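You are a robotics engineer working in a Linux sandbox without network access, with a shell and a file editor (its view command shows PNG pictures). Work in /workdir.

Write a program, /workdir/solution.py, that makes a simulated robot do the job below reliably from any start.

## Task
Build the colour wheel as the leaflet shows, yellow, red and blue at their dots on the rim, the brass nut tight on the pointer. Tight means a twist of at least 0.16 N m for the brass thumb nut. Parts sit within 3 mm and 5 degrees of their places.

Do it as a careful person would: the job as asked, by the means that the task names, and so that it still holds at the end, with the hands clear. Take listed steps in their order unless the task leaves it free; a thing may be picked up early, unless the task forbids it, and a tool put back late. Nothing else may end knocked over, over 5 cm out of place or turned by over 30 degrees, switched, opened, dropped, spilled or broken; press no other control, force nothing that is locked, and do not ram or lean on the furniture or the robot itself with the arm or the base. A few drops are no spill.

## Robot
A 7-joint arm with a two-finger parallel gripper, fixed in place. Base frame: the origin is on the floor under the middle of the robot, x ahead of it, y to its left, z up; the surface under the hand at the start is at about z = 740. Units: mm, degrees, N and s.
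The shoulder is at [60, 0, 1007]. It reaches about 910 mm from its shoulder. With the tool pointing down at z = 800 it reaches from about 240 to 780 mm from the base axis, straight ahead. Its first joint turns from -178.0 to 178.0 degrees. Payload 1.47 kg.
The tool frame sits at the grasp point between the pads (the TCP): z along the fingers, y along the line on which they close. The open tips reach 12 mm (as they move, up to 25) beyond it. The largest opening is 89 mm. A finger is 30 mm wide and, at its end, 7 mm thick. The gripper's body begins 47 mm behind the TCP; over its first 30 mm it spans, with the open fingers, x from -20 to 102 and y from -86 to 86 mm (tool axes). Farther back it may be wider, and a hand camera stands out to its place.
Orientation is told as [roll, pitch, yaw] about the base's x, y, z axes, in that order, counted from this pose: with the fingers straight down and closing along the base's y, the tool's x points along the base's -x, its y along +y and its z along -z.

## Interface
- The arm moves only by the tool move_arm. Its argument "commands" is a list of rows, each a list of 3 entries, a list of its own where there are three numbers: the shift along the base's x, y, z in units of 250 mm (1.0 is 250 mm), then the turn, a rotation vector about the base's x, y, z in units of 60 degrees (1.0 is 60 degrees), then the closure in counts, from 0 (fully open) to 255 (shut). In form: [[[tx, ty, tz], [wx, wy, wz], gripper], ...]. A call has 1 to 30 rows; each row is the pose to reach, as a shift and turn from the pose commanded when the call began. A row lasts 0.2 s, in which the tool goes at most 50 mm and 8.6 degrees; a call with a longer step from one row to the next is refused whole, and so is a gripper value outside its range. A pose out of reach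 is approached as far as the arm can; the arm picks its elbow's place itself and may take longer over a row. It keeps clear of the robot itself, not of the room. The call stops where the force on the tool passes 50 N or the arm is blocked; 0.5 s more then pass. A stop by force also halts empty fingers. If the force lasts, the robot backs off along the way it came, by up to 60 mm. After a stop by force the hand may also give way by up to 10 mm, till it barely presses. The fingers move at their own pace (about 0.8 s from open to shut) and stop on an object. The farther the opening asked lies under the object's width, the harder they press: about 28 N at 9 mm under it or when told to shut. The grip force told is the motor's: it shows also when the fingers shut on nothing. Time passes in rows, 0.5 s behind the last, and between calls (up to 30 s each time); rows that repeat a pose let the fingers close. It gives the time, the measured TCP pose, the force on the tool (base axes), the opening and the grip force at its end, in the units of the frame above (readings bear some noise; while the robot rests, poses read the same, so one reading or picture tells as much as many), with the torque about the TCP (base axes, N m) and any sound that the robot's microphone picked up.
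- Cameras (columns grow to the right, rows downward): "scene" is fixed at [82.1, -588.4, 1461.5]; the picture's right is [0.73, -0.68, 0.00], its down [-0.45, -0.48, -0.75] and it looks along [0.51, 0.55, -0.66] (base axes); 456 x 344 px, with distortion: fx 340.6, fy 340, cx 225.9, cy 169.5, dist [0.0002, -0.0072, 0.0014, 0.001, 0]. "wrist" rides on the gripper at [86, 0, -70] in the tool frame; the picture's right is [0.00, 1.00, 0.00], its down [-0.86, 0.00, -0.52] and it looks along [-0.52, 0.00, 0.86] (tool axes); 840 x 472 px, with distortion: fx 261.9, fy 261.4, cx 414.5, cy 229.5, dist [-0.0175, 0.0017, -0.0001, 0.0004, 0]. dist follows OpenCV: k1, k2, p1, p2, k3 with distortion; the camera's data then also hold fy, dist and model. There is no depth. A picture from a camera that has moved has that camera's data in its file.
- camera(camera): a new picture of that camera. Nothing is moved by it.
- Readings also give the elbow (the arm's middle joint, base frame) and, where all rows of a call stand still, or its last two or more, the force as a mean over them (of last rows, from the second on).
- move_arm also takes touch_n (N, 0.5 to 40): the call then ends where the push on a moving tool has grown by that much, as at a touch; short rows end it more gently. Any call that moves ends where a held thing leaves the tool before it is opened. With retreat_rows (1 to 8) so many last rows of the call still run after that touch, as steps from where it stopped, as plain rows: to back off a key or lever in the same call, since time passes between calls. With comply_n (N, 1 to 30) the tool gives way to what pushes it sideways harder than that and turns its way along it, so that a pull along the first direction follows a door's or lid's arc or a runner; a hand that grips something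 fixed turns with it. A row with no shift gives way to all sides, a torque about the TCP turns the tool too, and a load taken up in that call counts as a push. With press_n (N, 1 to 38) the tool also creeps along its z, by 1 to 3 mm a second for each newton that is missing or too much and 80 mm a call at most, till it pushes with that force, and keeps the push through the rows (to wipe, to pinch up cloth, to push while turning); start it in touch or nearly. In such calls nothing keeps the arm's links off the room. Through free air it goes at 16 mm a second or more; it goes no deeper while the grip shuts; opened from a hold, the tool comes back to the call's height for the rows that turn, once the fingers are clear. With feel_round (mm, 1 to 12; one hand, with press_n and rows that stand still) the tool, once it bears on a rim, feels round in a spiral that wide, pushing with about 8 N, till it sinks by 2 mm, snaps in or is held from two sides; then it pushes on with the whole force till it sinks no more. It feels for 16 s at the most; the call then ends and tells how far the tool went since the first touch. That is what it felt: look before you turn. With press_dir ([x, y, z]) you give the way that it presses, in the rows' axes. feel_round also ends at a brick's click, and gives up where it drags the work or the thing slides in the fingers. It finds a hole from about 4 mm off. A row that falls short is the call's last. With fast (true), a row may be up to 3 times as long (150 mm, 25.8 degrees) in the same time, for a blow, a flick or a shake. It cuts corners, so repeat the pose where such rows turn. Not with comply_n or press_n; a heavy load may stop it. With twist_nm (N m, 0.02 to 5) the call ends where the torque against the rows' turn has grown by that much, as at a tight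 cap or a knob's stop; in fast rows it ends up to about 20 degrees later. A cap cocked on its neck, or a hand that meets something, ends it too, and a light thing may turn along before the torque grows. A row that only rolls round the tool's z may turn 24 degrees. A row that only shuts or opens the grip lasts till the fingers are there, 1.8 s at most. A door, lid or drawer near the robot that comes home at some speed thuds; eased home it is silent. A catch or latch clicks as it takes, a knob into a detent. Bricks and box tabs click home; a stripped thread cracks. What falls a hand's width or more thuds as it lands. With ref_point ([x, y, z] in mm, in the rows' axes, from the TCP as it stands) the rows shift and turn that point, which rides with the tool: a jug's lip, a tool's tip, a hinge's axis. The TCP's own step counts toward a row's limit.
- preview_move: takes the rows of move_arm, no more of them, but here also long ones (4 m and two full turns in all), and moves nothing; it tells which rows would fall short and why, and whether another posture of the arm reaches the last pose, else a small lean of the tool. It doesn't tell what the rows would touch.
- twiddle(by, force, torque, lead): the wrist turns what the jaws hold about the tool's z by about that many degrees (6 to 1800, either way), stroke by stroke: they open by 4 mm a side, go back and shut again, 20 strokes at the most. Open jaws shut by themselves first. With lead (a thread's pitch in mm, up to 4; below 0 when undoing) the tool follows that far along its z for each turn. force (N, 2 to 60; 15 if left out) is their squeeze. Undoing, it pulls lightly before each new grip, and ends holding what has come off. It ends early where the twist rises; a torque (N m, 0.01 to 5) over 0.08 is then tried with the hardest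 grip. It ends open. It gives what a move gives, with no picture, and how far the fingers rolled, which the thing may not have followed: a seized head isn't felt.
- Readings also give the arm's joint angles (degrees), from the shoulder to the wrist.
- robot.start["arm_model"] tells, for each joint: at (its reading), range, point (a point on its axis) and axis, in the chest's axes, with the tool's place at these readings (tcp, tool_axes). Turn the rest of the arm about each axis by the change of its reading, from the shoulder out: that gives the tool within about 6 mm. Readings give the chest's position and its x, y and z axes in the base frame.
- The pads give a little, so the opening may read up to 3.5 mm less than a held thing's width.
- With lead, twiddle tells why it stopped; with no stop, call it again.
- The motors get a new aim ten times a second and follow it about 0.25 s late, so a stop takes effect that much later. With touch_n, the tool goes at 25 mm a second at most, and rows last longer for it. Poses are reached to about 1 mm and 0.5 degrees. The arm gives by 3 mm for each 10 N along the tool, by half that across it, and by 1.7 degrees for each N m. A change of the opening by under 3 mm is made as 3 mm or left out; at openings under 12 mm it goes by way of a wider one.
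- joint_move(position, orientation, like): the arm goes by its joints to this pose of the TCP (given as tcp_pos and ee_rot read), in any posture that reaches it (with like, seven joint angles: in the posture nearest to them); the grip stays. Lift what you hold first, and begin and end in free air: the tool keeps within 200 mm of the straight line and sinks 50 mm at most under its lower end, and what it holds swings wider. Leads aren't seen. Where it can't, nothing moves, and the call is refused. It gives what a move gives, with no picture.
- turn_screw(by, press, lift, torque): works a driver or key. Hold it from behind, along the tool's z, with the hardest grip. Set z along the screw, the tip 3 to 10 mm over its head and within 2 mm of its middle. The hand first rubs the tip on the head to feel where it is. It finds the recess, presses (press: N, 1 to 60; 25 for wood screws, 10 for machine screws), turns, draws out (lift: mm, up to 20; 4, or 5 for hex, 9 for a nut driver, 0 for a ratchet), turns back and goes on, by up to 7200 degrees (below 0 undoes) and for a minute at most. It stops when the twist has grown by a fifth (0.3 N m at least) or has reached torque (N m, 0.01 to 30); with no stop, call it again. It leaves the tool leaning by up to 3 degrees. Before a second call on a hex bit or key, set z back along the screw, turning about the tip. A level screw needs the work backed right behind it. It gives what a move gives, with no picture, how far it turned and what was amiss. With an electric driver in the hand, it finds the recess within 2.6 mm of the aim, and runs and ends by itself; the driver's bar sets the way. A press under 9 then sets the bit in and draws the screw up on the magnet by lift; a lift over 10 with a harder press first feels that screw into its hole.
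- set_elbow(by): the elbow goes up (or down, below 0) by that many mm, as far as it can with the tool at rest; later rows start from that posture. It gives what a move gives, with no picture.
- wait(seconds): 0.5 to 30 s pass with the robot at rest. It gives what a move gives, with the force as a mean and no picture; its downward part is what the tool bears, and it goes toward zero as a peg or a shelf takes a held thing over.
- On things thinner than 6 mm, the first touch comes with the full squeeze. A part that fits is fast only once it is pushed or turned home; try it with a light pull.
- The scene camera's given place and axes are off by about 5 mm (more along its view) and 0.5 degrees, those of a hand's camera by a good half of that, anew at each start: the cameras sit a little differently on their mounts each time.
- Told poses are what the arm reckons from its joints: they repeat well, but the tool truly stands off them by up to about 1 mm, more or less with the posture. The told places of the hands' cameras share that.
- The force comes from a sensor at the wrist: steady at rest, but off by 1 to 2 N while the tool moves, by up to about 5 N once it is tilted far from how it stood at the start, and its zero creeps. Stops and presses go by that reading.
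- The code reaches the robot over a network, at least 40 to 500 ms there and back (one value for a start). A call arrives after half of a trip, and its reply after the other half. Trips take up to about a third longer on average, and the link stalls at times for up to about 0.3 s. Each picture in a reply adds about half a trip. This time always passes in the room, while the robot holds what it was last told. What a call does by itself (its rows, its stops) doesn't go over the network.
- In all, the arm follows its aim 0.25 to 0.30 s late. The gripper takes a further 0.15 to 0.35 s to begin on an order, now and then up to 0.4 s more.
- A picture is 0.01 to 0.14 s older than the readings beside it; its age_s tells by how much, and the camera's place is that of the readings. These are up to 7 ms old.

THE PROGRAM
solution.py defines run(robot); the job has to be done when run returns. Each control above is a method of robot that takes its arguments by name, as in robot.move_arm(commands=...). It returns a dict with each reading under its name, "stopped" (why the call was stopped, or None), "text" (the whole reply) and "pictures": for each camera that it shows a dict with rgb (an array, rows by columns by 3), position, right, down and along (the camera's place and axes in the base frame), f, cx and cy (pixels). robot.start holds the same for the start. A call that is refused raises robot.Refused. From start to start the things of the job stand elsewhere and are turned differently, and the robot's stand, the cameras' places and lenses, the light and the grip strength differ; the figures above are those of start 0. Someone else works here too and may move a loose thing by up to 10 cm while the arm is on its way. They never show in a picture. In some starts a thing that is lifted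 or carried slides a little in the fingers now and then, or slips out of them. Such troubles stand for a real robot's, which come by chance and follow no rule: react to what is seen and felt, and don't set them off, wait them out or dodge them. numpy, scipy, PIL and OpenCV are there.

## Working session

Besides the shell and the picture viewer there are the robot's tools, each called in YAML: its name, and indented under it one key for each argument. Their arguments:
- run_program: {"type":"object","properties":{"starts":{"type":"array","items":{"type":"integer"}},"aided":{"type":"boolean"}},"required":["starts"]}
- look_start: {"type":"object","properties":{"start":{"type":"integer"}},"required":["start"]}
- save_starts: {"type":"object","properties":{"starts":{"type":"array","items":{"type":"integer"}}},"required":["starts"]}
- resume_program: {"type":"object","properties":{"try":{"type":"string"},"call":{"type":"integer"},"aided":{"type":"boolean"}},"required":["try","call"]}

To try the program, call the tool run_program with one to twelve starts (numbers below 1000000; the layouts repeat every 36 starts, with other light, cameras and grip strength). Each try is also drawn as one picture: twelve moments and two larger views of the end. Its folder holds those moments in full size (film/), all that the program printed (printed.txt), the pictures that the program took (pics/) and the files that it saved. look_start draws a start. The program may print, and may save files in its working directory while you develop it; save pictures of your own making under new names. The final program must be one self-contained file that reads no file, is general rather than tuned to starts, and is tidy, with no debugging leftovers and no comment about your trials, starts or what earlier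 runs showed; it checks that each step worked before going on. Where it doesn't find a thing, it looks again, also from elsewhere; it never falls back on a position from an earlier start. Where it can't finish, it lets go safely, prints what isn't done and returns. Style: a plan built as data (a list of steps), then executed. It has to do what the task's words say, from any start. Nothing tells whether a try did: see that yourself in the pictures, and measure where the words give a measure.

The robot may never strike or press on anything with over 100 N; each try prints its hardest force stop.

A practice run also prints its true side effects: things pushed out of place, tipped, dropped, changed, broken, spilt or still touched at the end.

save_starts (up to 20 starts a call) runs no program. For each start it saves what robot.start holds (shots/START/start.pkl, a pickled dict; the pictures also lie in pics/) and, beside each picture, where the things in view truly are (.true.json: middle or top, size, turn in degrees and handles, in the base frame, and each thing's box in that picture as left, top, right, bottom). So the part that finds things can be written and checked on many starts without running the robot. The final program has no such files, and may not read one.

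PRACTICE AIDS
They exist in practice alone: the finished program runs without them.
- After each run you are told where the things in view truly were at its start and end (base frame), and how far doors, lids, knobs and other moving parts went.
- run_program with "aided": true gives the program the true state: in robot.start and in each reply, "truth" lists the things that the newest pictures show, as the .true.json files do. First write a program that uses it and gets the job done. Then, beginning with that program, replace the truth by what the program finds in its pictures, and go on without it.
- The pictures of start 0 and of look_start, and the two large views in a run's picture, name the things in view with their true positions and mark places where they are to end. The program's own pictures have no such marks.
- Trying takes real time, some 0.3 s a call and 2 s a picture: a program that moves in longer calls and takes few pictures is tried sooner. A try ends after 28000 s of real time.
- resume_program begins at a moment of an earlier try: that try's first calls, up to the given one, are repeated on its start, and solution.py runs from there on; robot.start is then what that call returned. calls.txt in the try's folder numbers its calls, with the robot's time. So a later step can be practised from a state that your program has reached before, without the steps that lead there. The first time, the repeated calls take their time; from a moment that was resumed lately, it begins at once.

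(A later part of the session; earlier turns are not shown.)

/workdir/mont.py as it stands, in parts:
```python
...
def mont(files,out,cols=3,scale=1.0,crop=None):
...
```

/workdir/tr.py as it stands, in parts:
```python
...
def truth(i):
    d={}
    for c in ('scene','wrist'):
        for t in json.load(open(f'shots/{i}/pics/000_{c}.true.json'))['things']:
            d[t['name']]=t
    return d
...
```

View /workdir/v/a.png

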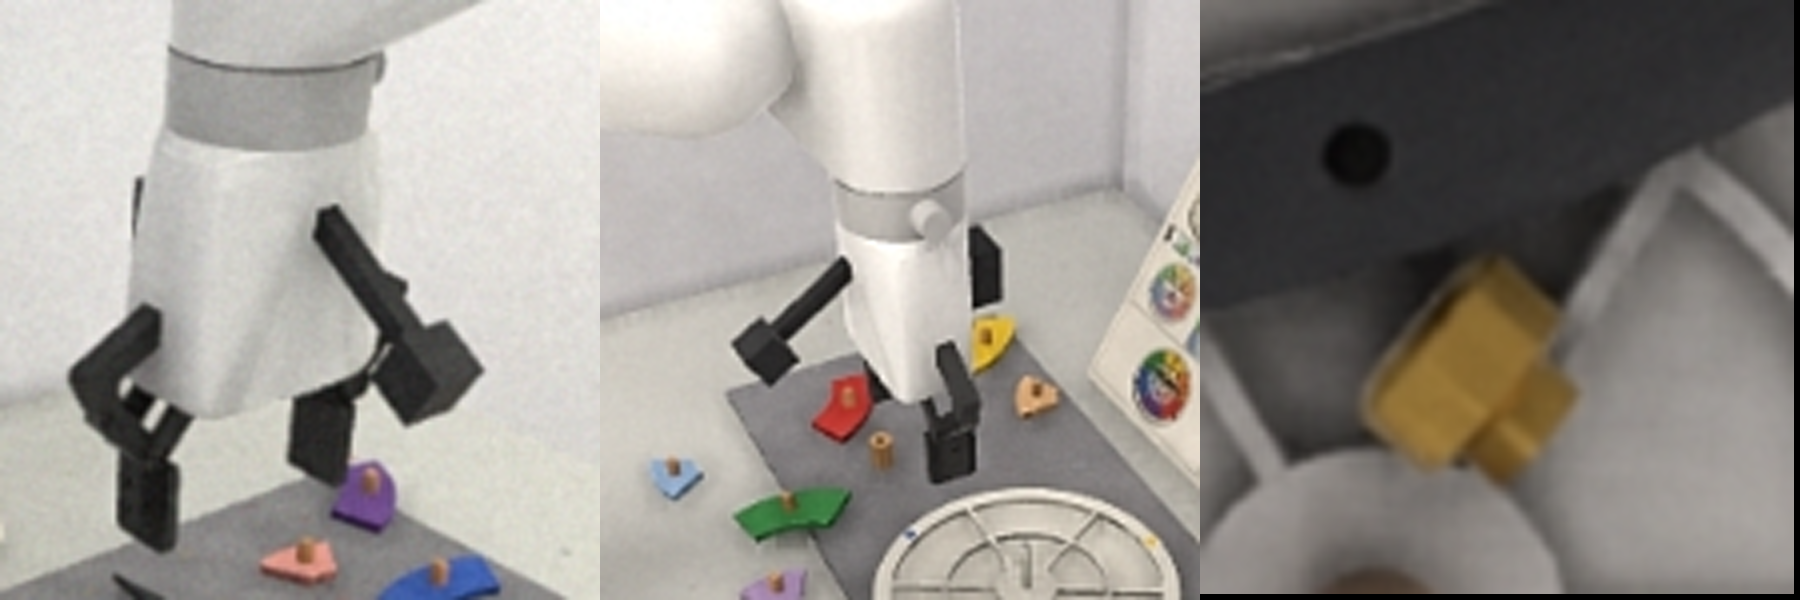

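```bash
cd /workdir && ls && cat src/a_geometry.py && cat src/b_pictures.py
```

```text
c1.py
c2.py
c3.py
c4.py
f1.py
f2.py
fitlib.py
geo.py
he5.npy
mont.py
pics
runs
shots
solution.py
src
start0
tr.py
v
xlib.py
"""Builds the colour wheel of the leaflet: twelve segments, the sleeve, the pointer and the nut.

Everything is measured with the wrist camera. Each part has an edge model that is fitted to the
pictures, on the table before it is taken and in the hand, together with the disc, before it is
set in. Units are mm, degrees and N; poses are 4 x 4 matrices in the base frame.
"""
from collections import namedtuple
from functools import cached_property

import cv2
import numpy as np
from scipy.spatial.transform import Rotation


class Setback(Exception):
    """An attempt has failed in a way that another look and another go can mend."""


# ---------------------------------------------------------------- geometry

X, Y, Z = np.eye(3)


def frame(rotation=np.eye(3), position=(0, 0, 0)):
    pose = np.eye(4)
    pose[:3, :3], pose[:3, 3] = rotation, position
    return pose


def shift(x=0.0, y=0.0, z=0.0):
    return frame(position=(x, y, z))


def turn(vector):
    """The turn by a rotation vector."""
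    return frame(cv2.Rodrigues(np.radians(np.asarray(vector, float)))[0])


def inverse(pose):
    return frame(pose[:3, :3].T, -pose[:3, :3].T @ pose[:3, 3])


def apply(pose, points):
    return np.asarray(points, float) @ pose[:3, :3].T + pose[:3, 3]


def nudged(pose, step, axes=np.eye(3)):
    """The pose shifted by step[:3] and turned on the spot by step[3:], both in the given axes."""
    step = np.asarray(step, float)
    return frame(turn(axes @ step[3:6])[:3, :3] @ pose[:3, :3], pose[:3, 3] + axes @ step[:3])


def difference(goal, pose):
    """The step that nudges pose to goal."""
    rotation = Rotation.from_matrix(goal[:3, :3] @ pose[:3, :3].T)
    return np.r_[goal[:3, 3] - pose[:3, 3], rotation.as_rotvec(degrees=True)]


def length(vector):
    return np.linalg.norm(vector, axis=-1)


def unit(vector):
    return vector / (length(vector)[..., None] + 1e-12)


def wrapped(angle):
    return (angle + 180) % 360 - 180


def heading(vector):
    return np.degrees(np.arctan2(vector[1], vector[0]))


def angle_between(first, second):
    return np.degrees(np.arccos(np.clip(first @ second, -1, 1)))


def swing(source, target):
    """The rotation vector of the shortest turn from one unit vector to another."""
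    return unit(np.cross(source, target)) * angle_between(source, target)


def arc(radius, angles, z=0.0):
    angles = np.radians(angles)
    return np.c_[radius * np.cos(angles), radius * np.sin(angles), np.full(len(angles), float(z))]


def ring(radius, z=0.0, count=36):
    return arc(radius, np.arange(count) * 360 / count, z)


def corners(box):
    return np.stack(np.meshgrid(*box), -1).reshape(-1, 3).astype(float)


def ramp(values, zero, one):
    return np.clip((values - zero) / (one - zero), 0, 1)


def disk(radius):
    return cv2.getStructuringElement(cv2.MORPH_ELLIPSE, (2 * int(radius) + 1,) * 2)


# ---------------------------------------------------------------- the hand

TIP = 25.0                  # the half-shut fingers end this far beyond the TCP
FINGER_HALF_WIDTH = 15.0
CAMERA_PLACE = np.array([86.0, 0.0, -70.0])
DOWN = np.diag([-1.0, 1.0, -1.0])


def finger_boxes(opening):
    """Both fingers and their links as (x, y, z) ranges in the tool frame."""
    half = opening / 2
    sections = [(15, half, half + 7, 5, TIP), (15, half, half + 12, -17, 5),
                (17, half - 1, half + 19, -28, -17), (17, half - 1, half + 46, -50, -28)]
    return [((-depth, depth), sorted((side * inner, side * outer)), (back, front))
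            for depth, inner, outer, back, front in sections for side in (-1, 1)]


BODY_BOXES = [((-38, 38), (-60, 60), (-150, -47)),
              ((38, 108), (-30, 30), (-110, -52)),
              ((-55, 55), (-55, 55), (-300, -150))]


# ---------------------------------------------------------------- pictures

Paint = namedtuple("Paint", "hue saturation value tolerance")   # value: as a share of white

WOOD = Paint(29, 0.52, 0.75, 6)
BRASS = Paint(42, 0.62, 0.80, 7)
PAINTS = {
    "large yellow": Paint(47, 0.79, 1.05, 7), "pale yellow": Paint(50, 0.34, 1.08, 10),
    "large orange": Paint(24, 0.73, 1.14, 7), "pale orange": Paint(29, 0.42, 1.05, 8),
    "large red": Paint(1, 0.71, 0.88, 9), "pale red": Paint(5, 0.36, 1.05, 11),
    "large purple": Paint(269, 0.53, 0.70, 16), "pale purple": Paint(273, 0.25, 0.94, 20),
    "large blue": Paint(223, 0.68, 0.86, 14), "pale blue": Paint(215, 0.33, 1.01, 16),
    "large green": Paint(130, 0.55, 0.66, 20), "pale green": Paint(112, 0.24, 0.94, 28),
}


def chroma_of(paint):
    """The paint's colour less its grey part."""
    rgb = cv2.cvtColor(np.float32([[paint[:3]]]), cv2.COLOR_HSV2RGB)[0, 0]
    return rgb - rgb.mean()


def white_of(picture):
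    """The colour that white has in this light, from the nearly grey pixels."""
    pixels = picture["rgb"][:300:3, ::3].reshape(-1, 3).astype(np.float32)
    top = pixels.max(1)
    grey = pixels[(pixels.min(1) > 0.7 * top) & (top > 60) & (top < 250)]
    cast = np.median(grey / grey.mean(1, keepdims=True), 0)
    return cast * np.percentile(pixels.mean(1), 80)


def told_pose(picture):
    u, _, vt = np.linalg.svd(np.c_[picture["right"], picture["down"], picture["along"]])
    return frame(u @ vt, picture["position"])


class Chart:
    """A square grid on a level plane: rows run along x and columns along y."""

    def __init__(self, centre, half_size, pitch):
        self.pitch, self.z = pitch, centre[2]
        self.xs, self.ys = (centre[k] + np.arange(-half_size[k], half_size[k] + 1e-6, pitch)
                            for k in range(2))
        x, y = np.meshgrid(self.xs, self.ys, indexing="ij")
        self.points = np.stack([x, y, np.full_like(x, self.z)], -1)


class View:
    """A picture of the wrist camera with the poses that camera and tool had."""

    def __init__(self, picture, camera, tool, opening, white):
        self.camera, self.tool, self.opening = camera, tool, opening
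        self.eye = camera[:3, 3]
        self.focal = np.array([picture["f"], picture.get("fy", picture["f"])])
        self.centre = np.array([picture["cx"], picture["cy"]])
        self.lens = np.array(picture.get("dist", np.zeros(5)), float)
        self.rgb = cv2.GaussianBlur(picture["rgb"] / white, (0, 0), 0.7).astype(np.float32)
        self.size = self.rgb.shape[:2]
        self.maps = {}

    def project(self, points):
        local = (points - self.eye) @ self.camera[:3, :3]
        depth = np.maximum(local[..., 2], 1.0)
        x, y = (np.clip(local[..., k] / depth, -2.5, 2.5) for k in range(2))
        k1, k2, p1, p2, k3 = self.lens
        r2 = x * x + y * y
        gain = 1 + r2 * (k1 + r2 * (k2 + r2 * k3))
        u = x * gain + 2 * p1 * x * y + p2 * (r2 + 2 * x * x)
        v = y * gain + 2 * p2 * x * y + p1 * (r2 + 2 * y * y)
        return np.stack([u, v], -1) * self.focal + self.centre

    def ground(self, pixel, z):
        """The point at height z that a pixel shows."""
        flat = (np.array([[pixel]], float) - self.centre) / self.focal
        ray = self.camera[:3, :3] @ np.r_[cv2.undistortPoints(flat, np.eye(3), self.lens)[0, 0], 1]
        return self.eye + ray * (z - self.eye[2]) / min(ray[2], -1e-3)

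    @staticmethod
    def sample(image, pixels, outside=0.0, order=cv2.INTER_LINEAR):
        grid = np.float32(pixels).reshape(len(pixels), -1, 2)
        values = cv2.remap(image, grid, None, order, borderValue=(outside,) * 4)
        return values.reshape(pixels.shape[:-1] + image.shape[2:])

    def hull(self, points):
        """The indices of the points that make up their convex outline in the picture."""
        return cv2.convexHull(np.float32(self.project(points)), returnPoints=False).ravel()

    def stencil(self, polygons, margin=0):
        """1 inside the given polygons of the room, else 0."""
        mask = np.zeros(self.size, np.uint8)
        for polygon in polygons:
            cv2.fillPoly(mask, [np.int32(self.project(polygon) * 16)], 1, shift=4)
        return np.float32(cv2.dilate(mask, disk(margin)) if margin else mask)

    @cached_property
    def hand(self):
        """1 where the hand hides the room."""
        solids = [apply(self.tool, corners(box)) for box in finger_boxes(self.opening)]
        solids.append(apply(self.tool, corners(((-20, 20), (-90, 90), (-70, -43)))))
        return self.stencil([solid[self.hull(solid)] for solid in solids], 2)

    @cached_property
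    def grey(self):
        return self.rgb.mean(2)

    @cached_property
    def hsv(self):
        return cv2.split(cv2.cvtColor(self.rgb, cv2.COLOR_RGB2HSV))

    def tint(self, direction):
        """How much of a colour direction each pixel has."""
        key = tuple(direction)
        if key not in self.maps:
            self.maps[key] = self.rgb @ np.float32(unit(direction))
        return self.maps[key]

    def likeness(self, paint):
        """0 to 1 for each pixel: whether it shows this paint, lit or shaded."""
        if paint not in self.maps:
            hue, saturation, value = self.hsv
            share = saturation / paint.saturation
            match = (ramp(abs(wrapped(hue - paint.hue)), 1.5 * paint.tolerance, paint.tolerance)
                     * ramp(share, 0.45, 0.7) * ramp(share, 2.1, 1.7)
                     * ramp(share * value / paint.value, 0.15, 0.3))
            self.maps[paint] = np.float32(match)
        return self.maps[paint]

    @cached_property
    def blackness(self):
        """0 to 1 for each pixel: whether it shows something colourless and darker than the mat."""
        _, saturation, value = self.hsv
        return np.float32(ramp(value, 0.50, 0.25) * ramp(saturation, 0.35, 0.2))


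# ---------------------------------------------------------------- fitting edge models

# Model points, their outward normals in the picture, and an image that falls off across them.
Edges = namedtuple("Edges", "points normals image")
Fit = namedtuple("Fit", "pose quality")

FROM_AFAR = ((10, False), (7, False), (4, False), (2.5, True), (1.5, True))
FROM_NEARBY = FROM_AFAR[2:]


def curve_edges(view, pose, points, tangents, outward, image):
    """Edges along a curve of a model."""
    here = view.project(apply(pose, points))
    ahead = unit(view.project(apply(pose, points + 0.2 * tangents)) - here)
    normals = ahead[:, ::-1] * [-1, 1]
    side = np.sum((view.project(apply(pose, points + 0.2 * outward)) - here) * normals, 1)
    return Edges(points, normals * np.sign(side)[:, None], image)


def outline_edges(view, pose, solid, image, spacing=2.5):
    """Edges along the silhouette of a convex solid."""
    loop = solid[view.hull(apply(pose, solid))]
    loop = np.r_[loop, loop[:1]]
    pixels = view.project(apply(pose, loop))
    steps = np.diff(pixels, axis=0)
    run = np.r_[0, np.cumsum(length(steps))]
    marks = np.arange(spacing / 2, run[-1], spacing)
    side = np.searchsorted(run, marks) - 1
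    share = (marks - run[side]) / (run[side + 1] - run[side])
    normals = unit(steps[side])[:, ::-1] * [-1, 1]
    normals *= np.sign(np.sum((pixels[side] - pixels.mean(0)) * normals, 1))[:, None]
    return Edges(loop[side] + share[:, None] * (loop[side + 1] - loop[side]), normals, image)


def chosen(edges, keep):
    return Edges(edges.points[keep], edges.normals[keep], edges.image)


def unhidden(view, pose, edges, mask):
    """The edges that lie in the picture and off the mask."""
    if not len(edges.points):
        return edges
    return chosen(edges, view.sample(mask, view.project(apply(pose, edges.points)), 1.0) < 0.01)


def match_edges(view, pose, edges, reach):
    """For each edge point the steepest fall of its image within reach pixels along the normal."""
    pixels = view.project(apply(pose, edges.points))
    offsets = np.arange(-reach - 1, reach + 1.01, 0.5)
    lines = pixels[:, None] + offsets[:, None] * edges.normals[:, None]
    along = edges.normals[:, None, ::-1] * [-1, 1]
    profile = sum(view.sample(edges.image, lines + k * along, order=cv2.INTER_CUBIC)
                  for k in (-1, 0, 1)) / 3
    fall, offsets = profile[:, :-2] - profile[:, 2:], offsets[1:-1]
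    peaks = (fall[:, 1:-1] >= fall[:, :-2]) & (fall[:, 1:-1] > fall[:, 2:])
    merit = peaks * fall[:, 1:-1] * (1 - 0.3 * (offsets[1:-1] / reach) ** 2)
    best, rows = merit.argmax(1) + 1, np.arange(len(pixels))
    before, peak, after = (fall[rows, best + k] for k in (-1, 0, 1))
    offset = offsets[best] + 0.25 * (after - before) / np.maximum(2 * peak - before - after, 1e-6)
    found = merit.max(1) > max(0.25 * np.percentile(peak, 75), 0.008)
    targets = pixels + offset[:, None] * edges.normals
    return edges.points[found], edges.normals[found], targets[found]


def fit_model(shape, views, place, spread, stages, blind=None):
    """Finds the x for which place(x, view) lays the shape's edges on those of the views.

    spread tells how far each entry of x is expected from zero. Returns x and the share of the
    visible edge points that were met.
    """
    spread = np.asarray(spread, float)
    x, quality = np.zeros(len(spread)), 0.0
    for reach, fine in stages:
        matches, visible = [], 0
        for view in views:
            pose = place(x, view)
            mask = view.hand if blind is None else np.maximum(view.hand, blind)
            sets = [unhidden(view, pose, edges, mask) for edges in shape.edges(view, pose, fine)]
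            visible += sum(len(edges.points) for edges in sets)
            found = [match_edges(view, pose, edges, reach) for edges in sets if len(edges.points)]
            if found:
                matches.append((view, *map(np.concatenate, zip(*found))))
        if sum(len(match[1]) for match in matches) < 12:
            return x, 0.0

        def misses(guess):
            return np.concatenate([
                np.sum((view.project(apply(place(guess, view), points)) - targets) * normals, 1)
                for view, points, normals, targets in matches])

        miss = misses(x)
        slopes = np.array([(misses(x + step) - miss) / 0.01 for step in 0.01 * np.eye(len(x))]).T
        for _ in range(4):
            weighted = slopes.T / (1 + (3 * miss / reach) ** 2)
            x = x - np.linalg.solve(weighted @ slopes + np.diag(spread ** -2),
                                    weighted @ miss + x / spread ** 2)
            miss = misses(x)
        quality = np.sum(np.exp(-0.5 * (miss / 0.6) ** 2)) / visible
    return x, quality


def fit_pose(shape, views, guess, spread, stages=FROM_AFAR, axes=np.eye(3), blind=None):
    """The pose near guess that suits the views best."""
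    x, quality = fit_model(shape, views, lambda x, _: nudged(guess, x, axes), spread, stages, blind)
    return Fit(nudged(guess, x, axes), quality)


def match_template(image, chart, outline, turns, count=3):
    """The places (score, pose) where a flat outline covers a bright patch of a chart's image."""
    radius = int(length(outline[:, :2]).max() / chart.pitch) + 5
    slack = radius // 2
    kernels = []
    for angle in turns:
        inside = np.zeros((2 * radius + 1,) * 2, np.uint8)
        polygon = apply(turn(Z * angle), outline)[:, 1::-1] / chart.pitch + radius
        cv2.fillPoly(inside, [np.int32(polygon * 16)], 1, shift=4)
        border = cv2.dilate(inside, disk(4)) - cv2.dilate(inside, disk(1))
        kernels.append(np.float32(inside / inside.sum() - border / border.sum()))
    density = cv2.GaussianBlur(image, (0, 0), radius / 2.5)
    padded = np.pad(image, radius + slack)
    places = []
    for _ in range(count):
        row, column = np.unravel_index(density.argmax(), density.shape)
        if density[row, column] < 0.03:
            break
        cv2.circle(density, (int(column), int(row)), radius, 0, -1)
        size = 2 * (radius + slack) + 1
        window = padded[row:row + size, column:column + size]
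        scores = np.array([cv2.matchTemplate(window, kernel, cv2.TM_CCORR) for kernel in kernels])
        k, i, j = np.unravel_index(scores.argmax(), scores.shape)
        position = chart.points[row, column] + chart.pitch * np.array([i - slack, j - slack, 0])
        places.append((scores.max(), shift(*position) @ turn(Z * turns[k])))
    return places
```

```bash
cd /workdir && cat xlib.py tr.py mont.py fitlib.py; ls runs runs/004_start4 runs/005_start4 runs/006_start4; ls shots/0 shots/0/pics
```

```text
import numpy as np, cv2, pickle, time
from scipy.spatial.transform import Rotation as Rot
R0=np.diag([-1.,1.,-1.])
def rot_of(rpy): return Rot.from_euler('xyz',rpy,degrees=True).as_matrix()@R0
def rpy_of(R): return Rot.from_matrix(R@R0).as_euler('xyz',degrees=True)
class Arm:
    def __init__(s,robot):
        s.r=robot;s.last=robot.start;s.p=np.array(s.last['tcp_pos'],float);s.R=rot_of(s.last['ee_rot']);s.g=0;s.n=0
    def sync(s):
        s.p=np.array(s.last['tcp_pos'],float);s.R=rot_of(s.last['ee_rot'])
    def rows(s,p,R,g,step=45,astep=8):
        d=np.array(p,float)-s.p;w=Rot.from_matrix(R@s.R.T).as_rotvec(degrees=True)
        n=int(max(1,np.ceil(np.linalg.norm(d)/step),np.ceil(np.linalg.norm(w)/astep)))
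        return [[list(d*k/n/250),list(w*k/n/60),g] for k in range(1,n+1)]
    def go(s,p=None,R=None,g=None,step=45,astep=8,hold=0,**kw):
        p=s.p if p is None else np.array(p,float);R=s.R if R is None else R
        if g is not None: s.g=g
        rows=s.rows(p,R,s.g,step,astep)
        if len(rows)+hold>30:
            pm=(s.p+p)/2;Rm=Rot.from_rotvec(Rot.from_matrix(R@s.R.T).as_rotvec()/2).as_matrix()@s.R
            s.go(pm,Rm,None,step,astep,0,**kw);return s.go(p,R,None,step,astep,hold,**kw)
        rows+= [rows[-1]]*hold
        t=time.time()
        s.last=s.r.move_arm(commands=rows,**kw)
        s.p=p;s.R=R
        err=np.linalg.norm(np.array(s.last['tcp_pos'])-p)
        print('go',np.round(p,1),np.round(rpy_of(R),1),kw,'->',s.last['tcp_pos'],s.last['ee_rot'],'F',s.last['force'],'T',s.last['torque'],'w',s.last['width'],s.last['finger_force'],s.last['stopped'],'J',s.last['joint angles'],'t',s.last['t'])
        if s.last['stopped'] or err>3 or kw.get('press_n') : print(s.last['text']);s.sync()
        return s.last
    def snap(s,name,cam='wrist'):
        r=s.r.camera(camera=cam);c=r['pictures'][cam]
        pickle.dump({'pic':c,'tcp':s.last['tcp_pos'],'rot':s.last['ee_rot'],'width':s.last['width'],'truth':r.get('truth')},open(f'{name}.pkl','wb'))
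        cv2.imwrite(f'{name}.png',c['rgb'][:,:,::-1]);return c
def cam_pose(cpos,rpy):
    R=rot_of(rpy);return np.array(cpos,float)-R@np.array([86,0,-70.]),R
def pose(yaw,pitch=0):
    return Rot.from_euler('z',yaw,degrees=True).as_matrix()@rot_of([0,pitch,0])
def wrap(a): return (a+180)%360-180
def like(p,R):
    az=np.arctan2(p[1],p[0]-60);e=np.array([np.cos(az),np.sin(az),0]);z=R[:,2]
    u=e-z*(e@z);u/=np.linalg.norm(u);W=p-247*z-76*u-[60,0,1007]
    r=np.hypot(W[0],W[1]);L=min(np.linalg.norm(W),648);a,b=297.7,351.2
    j2=90-np.degrees(np.arctan2(W[2],r)+np.arccos((a*a+L*L-b*b)/(2*a*L)))-10.16
    j4=180-np.degrees(np.arccos((a*a+b*b-L*L)/(2*a*b)))
    j4=180-j4;j4=j4-10.16-12.75;j4=180-(j4+45.8)+22.9 if 0 else j4
    inner=np.degrees(np.arccos((a*a+b*b-L*L)/(2*a*b)));j4=180-inner+22.9
    lean=np.degrees(np.arctan2(z@e,-z[2]))
    yaw=np.degrees(np.arctan2(-R[1,0],-R[0,0]))
    return [float(x) for x in (np.degrees(np.arctan2(W[1],W[0])),j2,0,j4,0,180+j2-j4-lean,wrap(np.degrees(az)-yaw-180))]
def jm(a,p,R):
    p=np.array(p,float);l=like(p,R)
    a.last=a.r.joint_move(position=p.tolist(),orientation=rpy_of(R).tolist(),like=l);a.p=p;a.R=R
    print('jm',p.round(1),rpy_of(R).round(1),np.round(l),'->',a.last['tcp_pos'],a.last['ee_rot'],a.last['joint angles'],a.last['t'],a.last['stopped'])
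    return a.last
def cnt(w): return float(np.interp(w,[0,8,13.9,22.8,32.8,46.8,68,88.7],[255,230,215,190,160,120,60,0]).round())
import json,pickle,numpy as np
def truth(i):
    d={}
    for c in ('scene','wrist'):
        for t in json.load(open(f'shots/{i}/pics/000_{c}.true.json'))['things']:
            d[t['name']]=t
    return d
def start(i): return pickle.load(open(f'shots/{i}/start.pkl','rb'))
import sys,cv2,numpy as np
def mont(files,out,cols=3,scale=1.0,crop=None):
    ims=[cv2.imread(f) if isinstance(f,str) else f for f in files]
    if crop: ims=[i[crop[1]:crop[3],crop[0]:crop[2]] for i in ims]
    ims=[cv2.resize(i,None,fx=scale,fy=scale,interpolation=cv2.INTER_CUBIC if scale>1 else cv2.INTER_AREA) for i in ims]
    h=max(i.shape[0] for i in ims);w=max(i.shape[1] for i in ims)
    ims=[cv2.copyMakeBorder(i,0,h-i.shape[0],0,w-i.shape[1],0) for i in ims]
    while len(ims)%cols: ims.append(ims[0]*0)
    cv2.imwrite(out,np.vstack([np.hstack(ims[r:r+cols]) for r in range(0,len(ims),cols)]))
import numpy as np, cv2, pickle
from scipy.spatial.transform import Rotation as Rot
from scipy.ndimage import map_coordinates
from scipy.optimize import least_squares
from xlib import rot_of
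def load(p): return pickle.load(open(p,'rb'))
def axes(c):
    M=np.array([c['right'],c['down'],c['along']]).T
    u,_,vt=np.linalg.svd(M);return u@vt
class V:
    def __init__(s,d):
        c=d['pic'];s.c=c;s.A=axes(c);s.o=np.array(c['position'],float);s.rgb=c['rgb'].astype(np.float32)
        s.gray=cv2.GaussianBlur(s.rgb.mean(2),(0,0),0.6);s.col=cv2.GaussianBlur(s.rgb,(0,0),0.6);s.d=d
    def pose(s,he):
        A=s.A@Rot.from_rotvec(he[3:6],degrees=True).as_matrix();return s.o+s.A@he[:3],A
    def proj(s,P,he):
        o,A=s.pose(he);q=(P-o)@A;x=q[:,0]/q[:,2];y=q[:,1]/q[:,2];k1,k2,p1,p2,k3=s.c['dist'];r2=x*x+y*y
        g=1+r2*(k1+r2*(k2+r2*k3));xd=x*g+2*p1*x*y+p2*(r2+2*x*x);yd=y*g+p1*(r2+2*y*y)+2*p2*x*y
        sc=1+(he[6] if len(he)>6 else 0)/100;du,dv=(he[7:9] if len(he)>8 else (0,0))
        return np.c_[sc*s.c['f']*xd+s.c['cx']+du,sc*s.c['fy']*yd+s.c['cy']+dv]
    def rect(s,centre,half,res,he=np.zeros(6)):
        g=np.arange(-half,half,res);X,Y=np.meshgrid(g,g)
        P=np.c_[centre[0]-Y.ravel(),centre[1]-X.ravel(),np.full(X.size,centre[2])]
        uv=s.proj(P,he).astype(np.float32).reshape(len(g),len(g),2)
        return cv2.remap(s.c['rgb'],uv[...,0],uv[...,1],cv2.INTER_CUBIC)
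runs:
002_start1
004_start4
005_start4
006_start4

runs/004_start4:
calls.txt
disc0.pkl
disc0.png
disc1.pkl
disc1.png
film
film.png
hi0.pkl
hi0.png
hi1.pkl
hi1.png
leaf0.pkl
leaf0.png
leaf1.pkl
leaf1.png
leaf2.pkl
leaf2.png
leaf3.pkl
leaf3.png
pics
printed.txt
ptr0.pkl
ptr0.png
solution.py

runs/005_start4:
calls.txt
d00.pkl
d00.png
d01.pkl
d01.png
d02.pkl
d02.png
d03.pkl
d03.png
d04.pkl
d04.png
d05.pkl
d05.png
d06.pkl
d06.png
d07.pkl
d07.png
d08.pkl
d08.png
d09.pkl
d09.png
d10.pkl
d10.png
d11.pkl
d11.png
film
film.png
g0.pkl
g0.png
g120.pkl
g120.png
g160.pkl
g160.png
g190.pkl
g190.png
g215.pkl
g215.png
g230.pkl
g230.png
g255.pkl
g255.png
g60.pkl
g60.png
lg0.pkl
lg0.png
lg1.pkl
lg1.png
lg2.pkl
lg2.png
lg3.pkl
lg3.png
nut0.pkl
nut0.png
nut1.pkl
nut1.png
nut2.pkl
nut2.png
nut3.pkl
nut3.png
pb0.pkl
pb0.png
pb1.pkl
pb1.png
pb2.pkl
pb2.png
pb3.pkl
pb3.png
pg0.pkl
pg0.png
pg1.pkl
pg1.png
pg2.pkl
pg2.png
pg3.pkl
pg3.png
pics
printed.txt
sl0.pkl
sl0.png
sl1.pkl
sl1.png
sl2.pkl
sl2.png
sl3.pkl
sl3.png
solution.py

runs/006_start4:
calls.txt
end.pkl
end.png
film
film.png
lg_after.pkl
lg_after.png
lg_down.pkl
lg_down.png
lg_grip.pkl
lg_grip.png
lg_jm.pkl
lg_jm.png
lg_lift.pkl
lg_lift.png
lg_over.pkl
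lg_over.png
lg_pre.pkl
lg_pre.png
nut_down.pkl
nut_down.png
nut_lift.pkl
nut_lift.png
nut_over.pkl
nut_over.png
nut_pre.pkl
nut_pre.png
nut_tw0.pkl
nut_tw0.png
nut_tw1.pkl
nut_tw1.png
nut_tw2.pkl
nut_tw2.png
pb_after.pkl
pb_after.png
pb_down.pkl
pb_down.png
pb_grip.pkl
pb_grip.png
pb_jm.pkl
pb_jm.png
pb_lift.pkl
pb_lift.png
pb_over.pkl
pb_over.png
pb_pre.pkl
pb_pre.png
pics
printed.txt
pt_after.pkl
pt_after.png
pt_down.pkl
pt_down.png
pt_hover.pkl
pt_hover.png
pt_lift.pkl
pt_lift.png
pt_over.pkl
pt_over.png
pt_pre.pkl
pt_pre.png
sl_after.pkl
sl_after.png
sl_down.pkl
sl_down.png
sl_hover.pkl
sl_hover.png
sl_lift.pkl
sl_lift.png
sl_over.pkl
sl_over.png
sl_pre.pkl
sl_pre.png
solution.py
shots/0:
pics
start.pkl

shots/0/pics:
000_scene.json
000_scene.png
000_scene.true.json
000_wrist.json
000_wrist.png
000_wrist.true.json
```

View /workdir/runs/006_start4/film.png

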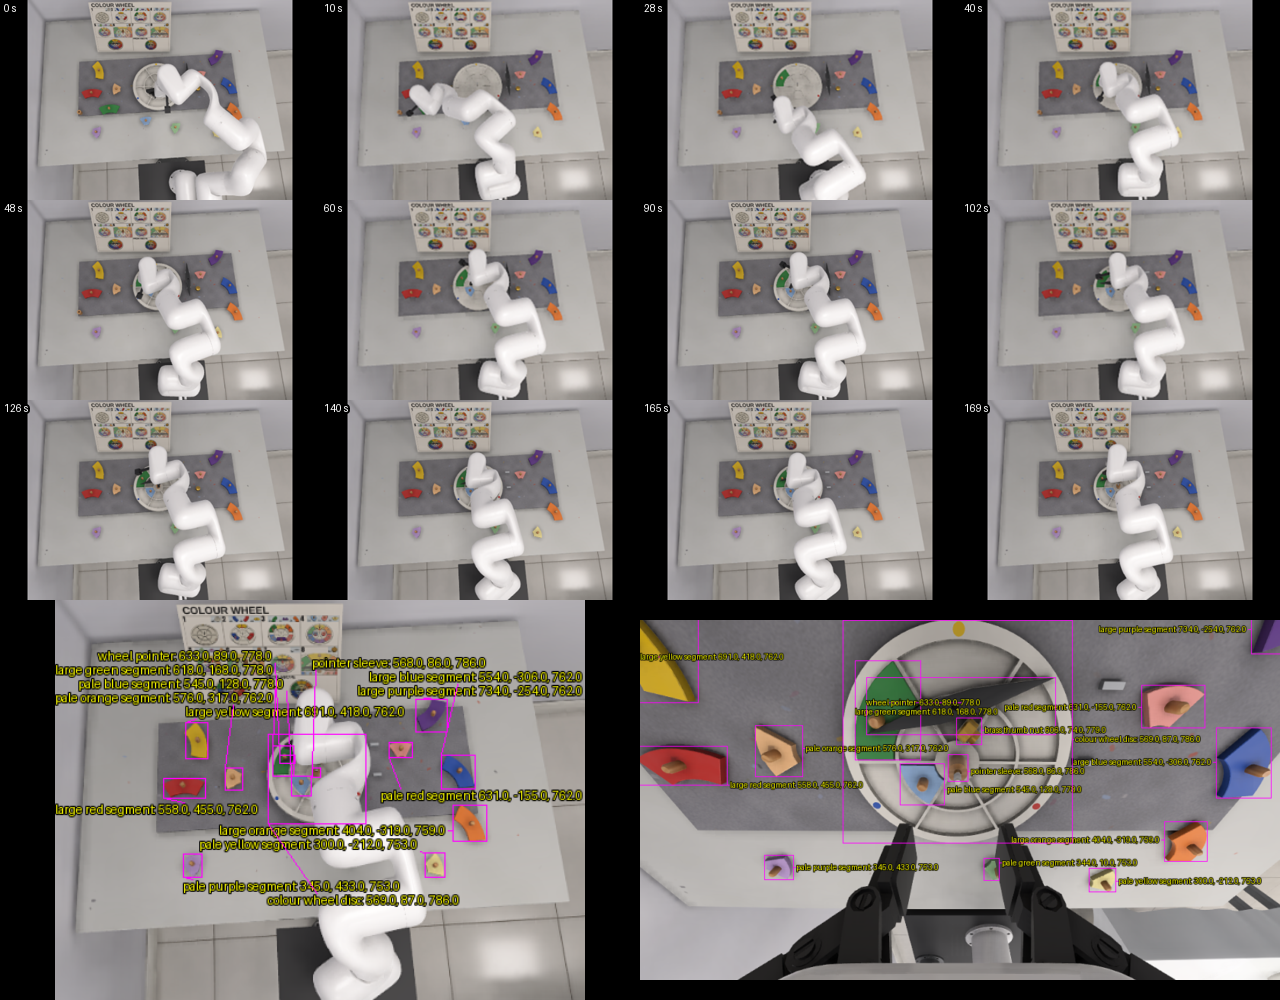

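```bash
cd /workdir && python -c "
from mont import *
d='runs/006_start4/'
mont([d+n+'.png' for n in ['lg_pre','lg_over','pb_over','sl_pre','sl_over','pt_hover','pt_over','nut_pre']],'v/m1.png',2,1.0)
"; cat runs/006_start4/solution.py | tail -80; python -c "
from tr import *
import pprint
for k,t in truth(4).items(): print(k, {a:b for a,b in t.items() if a not in ('name','box')})
"
```

```text
        s.p=p;s.R=R
        err=np.linalg.norm(np.array(s.last['tcp_pos'])-p)
        print('go',np.round(p,1),np.round(rpy_of(R),1),kw,'->',s.last['tcp_pos'],s.last['ee_rot'],'F',s.last['force'],'T',s.last['torque'],'w',s.last['width'],s.last['finger_force'],s.last['stopped'],'J',s.last['joint angles'],'t',s.last['t'])
        if s.last['stopped'] or err>3 or kw.get('press_n') : print(s.last['text']);s.sync()
        return s.last
    def snap(s,name,cam='wrist'):
        r=s.r.camera(camera=cam);c=r['pictures'][cam]
        pickle.dump({'pic':c,'tcp':s.last['tcp_pos'],'rot':s.last['ee_rot'],'width':s.last['width'],'truth':r.get('truth')},open(f'{name}.pkl','wb'))
        cv2.imwrite(f'{name}.png',c['rgb'][:,:,::-1]);return c
def cam_pose(cpos,rpy):
    R=rot_of(rpy);return np.array(cpos,float)-R@np.array([86,0,-70.]),R
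def pose(yaw,pitch=0):
    return Rot.from_euler('z',yaw,degrees=True).as_matrix()@rot_of([0,pitch,0])
def wrap(a): return (a+180)%360-180
def like(p,R):
    az=np.arctan2(p[1],p[0]-60);e=np.array([np.cos(az),np.sin(az),0]);z=R[:,2]
    u=e-z*(e@z);u/=np.linalg.norm(u);W=p-247*z-76*u-[60,0,1007]
    r=np.hypot(W[0],W[1]);L=min(np.linalg.norm(W),648);a,b=297.7,351.2
    j2=90-np.degrees(np.arctan2(W[2],r)+np.arccos((a*a+L*L-b*b)/(2*a*L)))-10.16
    j4=180-np.degrees(np.arccos((a*a+b*b-L*L)/(2*a*b)))
    j4=180-j4;j4=j4-10.16-12.75;j4=180-(j4+45.8)+22.9 if 0 else j4
    inner=np.degrees(np.arccos((a*a+b*b-L*L)/(2*a*b)));j4=180-inner+22.9
    lean=np.degrees(np.arctan2(z@e,-z[2]))
    yaw=np.degrees(np.arctan2(-R[1,0],-R[0,0]))
    return [float(x) for x in (np.degrees(np.arctan2(W[1],W[0])),j2,0,j4,0,180+j2-j4-lean,wrap(np.degrees(az)-yaw-180))]
def jm(a,p,R):
    p=np.array(p,float);l=like(p,R)
    a.last=a.r.joint_move(position=p.tolist(),orientation=rpy_of(R).tolist(),like=l);a.p=p;a.R=R
    print('jm',p.round(1),rpy_of(R).round(1),np.round(l),'->',a.last['tcp_pos'],a.last['ee_rot'],a.last['joint angles'],a.last['t'],a.last['stopped'])
    return a.last
def cnt(w): return float(np.interp(w,[0,8,13.9,22.8,32.8,46.8,68,88.7],[255,230,215,190,160,120,60,0]).round())
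def run(robot):
    a=Arm(robot)
    D=np.array([574.5,89.3,771.7])
    def tr(n):
        r=robot.camera(camera='scene');print('TRUTH',[t for t in r['truth'] if t['name'] in n])
    def seg(knob,z0,yaw,tyaw,rk,gy,tag):
        jm(a,[*knob,z0+100],pose(gy));print(a.last['text'])
        for k in range(3):
            r=robot.wait(seconds=0.5);print('  settle',r['tcp_pos'],r['ee_rot'],r['t'])
        a.go([*knob,z0+9+2.5+25],g=cnt(34),hold=1)
        a.snap(tag+'_pre')
        a.go(g=255,hold=2);a.snap(tag+'_grip')
        a.go(a.p+[0,0,90]);a.snap(tag+'_lift')
        t=D[:2]+rk*np.array([np.cos(np.radians(tyaw)),np.sin(np.radians(tyaw))])
        jm(a,[*t,880],pose(gy+tyaw-yaw));a.snap(tag+'_jm')
        a.go([*t,771.7+36.5+8],hold=2);a.snap(tag+'_over')
        r=robot.wait(seconds=0.5);print('  settle',r['tcp_pos'],r['ee_rot'],r['t'])
        a.go([*t,790],touch_n=4,step=2);a.snap(tag+'_down')
        a.go(g=cnt(30),hold=2);a.go(a.p+[0,0,70]);a.snap(tag+'_after')
    seg([464.09+2.48*np.cos(.027),358.24+.07],749,1.57,60,98,-60,'lg')
    seg([391.71-2.77,163.64-.1],740,2.19,120,49,-150,'pb')
    tr(['large green segment','pale blue segment'])
    # sleeve
    jm(a,[453,517,860],pose(-130));a.snap('sl_hover');a.go(g=cnt(45));a.go([453,517,749+12+25],hold=1);a.snap('sl_pre')
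    a.go(g=255,hold=2);a.go(a.p+[0,0,100]);a.snap('sl_lift')
    jm(a,[*D[:2],890],pose(-130));a.go([*D[:2],824+37+4],hold=2);a.snap('sl_over')
    a.go([*D[:2],800],touch_n=4,step=3);a.snap('sl_down')
    if a.p[2]>815:
        print(robot.move_arm(commands=[[[0,0,0],[0,0,0],255]]*10,press_n=8,feel_round=4)['text'])
        a.last=robot.wait(seconds=.5);a.sync();a.go([a.p[0],a.p[1],800],touch_n=4,step=3)
    a.go(g=cnt(40),hold=2);a.go(a.p+[0,0,70]);a.snap('sl_after');tr(['pointer sleeve'])
    # pointer
    jm(a,[606.5,-83.5,860],pose(-180));a.snap('pt_hover');a.go(g=cnt(45));a.go([606.5,-83.5,757+25],hold=1);a.snap('pt_pre')
    a.go(g=255,hold=2);a.go(a.p+[0,0,100]);a.snap('pt_lift')
    jm(a,[*D[:2],880],pose(-90));a.go([*D[:2],824+25+4],hold=2);a.snap('pt_over')
    a.go([*D[:2],815],touch_n=4,step=3);a.snap('pt_down')
    if a.p[2]>835:
        print(robot.move_arm(commands=[[[0,0,0],[0,0,0],255]]*10,press_n=8,feel_round=4)['text'])
        a.last=robot.wait(seconds=.5);a.sync();a.go([a.p[0],a.p[1],815],touch_n=4,step=3)
    a.go(g=cnt(45),hold=2);a.go(a.p+[0,0,70]);a.snap('pt_after');tr(['wheel pointer'])
    # nut
    jm(a,[548.5,-132.5,880],pose(-180));a.go(g=cnt(45));a.go([548.5,-132.5,749+7+25],hold=1);a.snap('nut_pre')
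    a.go(g=255,hold=2);a.go(a.p+[0,0,100]);a.snap('nut_lift')
    jm(a,[*D[:2],880],pose(-180));a.go([*D[:2],824+32+4],hold=2);a.snap('nut_over')
    a.go([*D[:2],830],touch_n=4,step=3);a.snap('nut_down');tr(['brass thumb nut'])
    for k in range(3):
        r=robot.twiddle(by=1800,force=15,torque=0.25,lead=1.25);print(r['text']);a.last=r;a.sync();a.snap(f'nut_tw{k}');tr(['brass thumb nut','wheel pointer','colour wheel disc'])
        if 'twist' in r['text']: break
    a.g=cnt(50);a.go(a.p+[0,0,80]);a.snap('end')
large yellow segment {'centre': [691.0, 418.0, 762.0], 'size': [53.0, 115.0, 27.0], 'yaw': -75.0, 'tilt': 0, 'foot_top_z': [749.0, 776.0]}
pale yellow segment {'centre': [300.0, -212.0, 753.0], 'size': [44.0, 65.0, 27.0], 'yaw': -77.0, 'tilt': 0, 'foot_top_z': [740.0, 767.0]}
large orange segment {'centre': [404.0, -319.0, 759.0], 'size': [53.0, 115.0, 27.0], 'yaw': -60.0, 'tilt': 7, 'foot_top_z': [738.0, 780.0]}
pale orange segment {'centre': [576.0, 317.0, 762.0], 'size': [44.0, 65.0, 27.0], 'yaw': 86.0, 'tilt': 0, 'foot_top_z': [749.0, 776.0]}
large red segment {'centre': [558.0, 455.0, 762.0], 'size': [53.0, 115.0, 27.0], 'yaw': 0.0, 'tilt': 0, 'foot_top_z': [749.0, 776.0]}
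pale red segment {'centre': [631.0, -155.0, 762.0], 'size': [44.0, 65.0, 27.0], 'yaw': 0.0, 'tilt': 0, 'foot_top_z': [749.0, 776.0]}
large purple segment {'centre': [734.0, -254.0, 762.0], 'size': [53.0, 115.0, 27.0], 'yaw': -133.0, 'tilt': 0, 'foot_top_z': [749.0, 776.0]}
pale purple segment {'centre': [345.0, 433.0, 753.0], 'size': [44.0, 65.0, 27.0], 'yaw': -109.0, 'tilt': 0, 'foot_top_z': [740.0, 767.0]}
large blue segment {'centre': [554.0, -305.0, 762.0], 'size': [53.0, 115.0, 27.0], 'yaw': -56.0, 'tilt': 0, 'foot_top_z': [749.0, 776.0]}
pale blue segment {'centre': [388.0, 164.0, 753.0], 'size': [44.0, 65.0, 27.0], 'yaw': 2.0, 'tilt': 0, 'foot_top_z': [740.0, 767.0]}
large green segment {'centre': [463.0, 359.0, 762.0], 'size': [53.0, 115.0, 27.0], 'yaw': 2.0, 'tilt': 0, 'foot_top_z': [749.0, 776.0]}
pale green segment {'centre': [344.0, 10.0, 753.0], 'size': [44.0, 65.0, 27.0], 'yaw': -121.0, 'tilt': 0, 'foot_top_z': [740.0, 767.0]}
pointer sleeve {'centre': [453.0, 517.0, 763.0], 'size': [22.0, 22.0, 29.0], 'yaw': -40.0, 'tilt': 0, 'foot_top_z': [749.0, 778.0]}
wheel pointer {'centre': [607.0, -83.0, 761.0], 'size': [200.0, 24.0, 8.0], 'yaw': 0.0, 'tilt': 0, 'foot_top_z': [757.0, 765.0]}
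brass thumb nut {'centre': [549.0, -132.0, 759.0], 'size': [26.0, 26.0, 21.0], 'yaw': 176.0, 'tilt': 0, 'foot_top_z': [749.0, 770.0]}
colour wheel disc {'centre': [575.0, 90.0, 786.0], 'size': [270.0, 270.0, 75.0], 'yaw': -90.0, 'tilt': 0, 'foot_top_z': [749.0, 824.0]}
```

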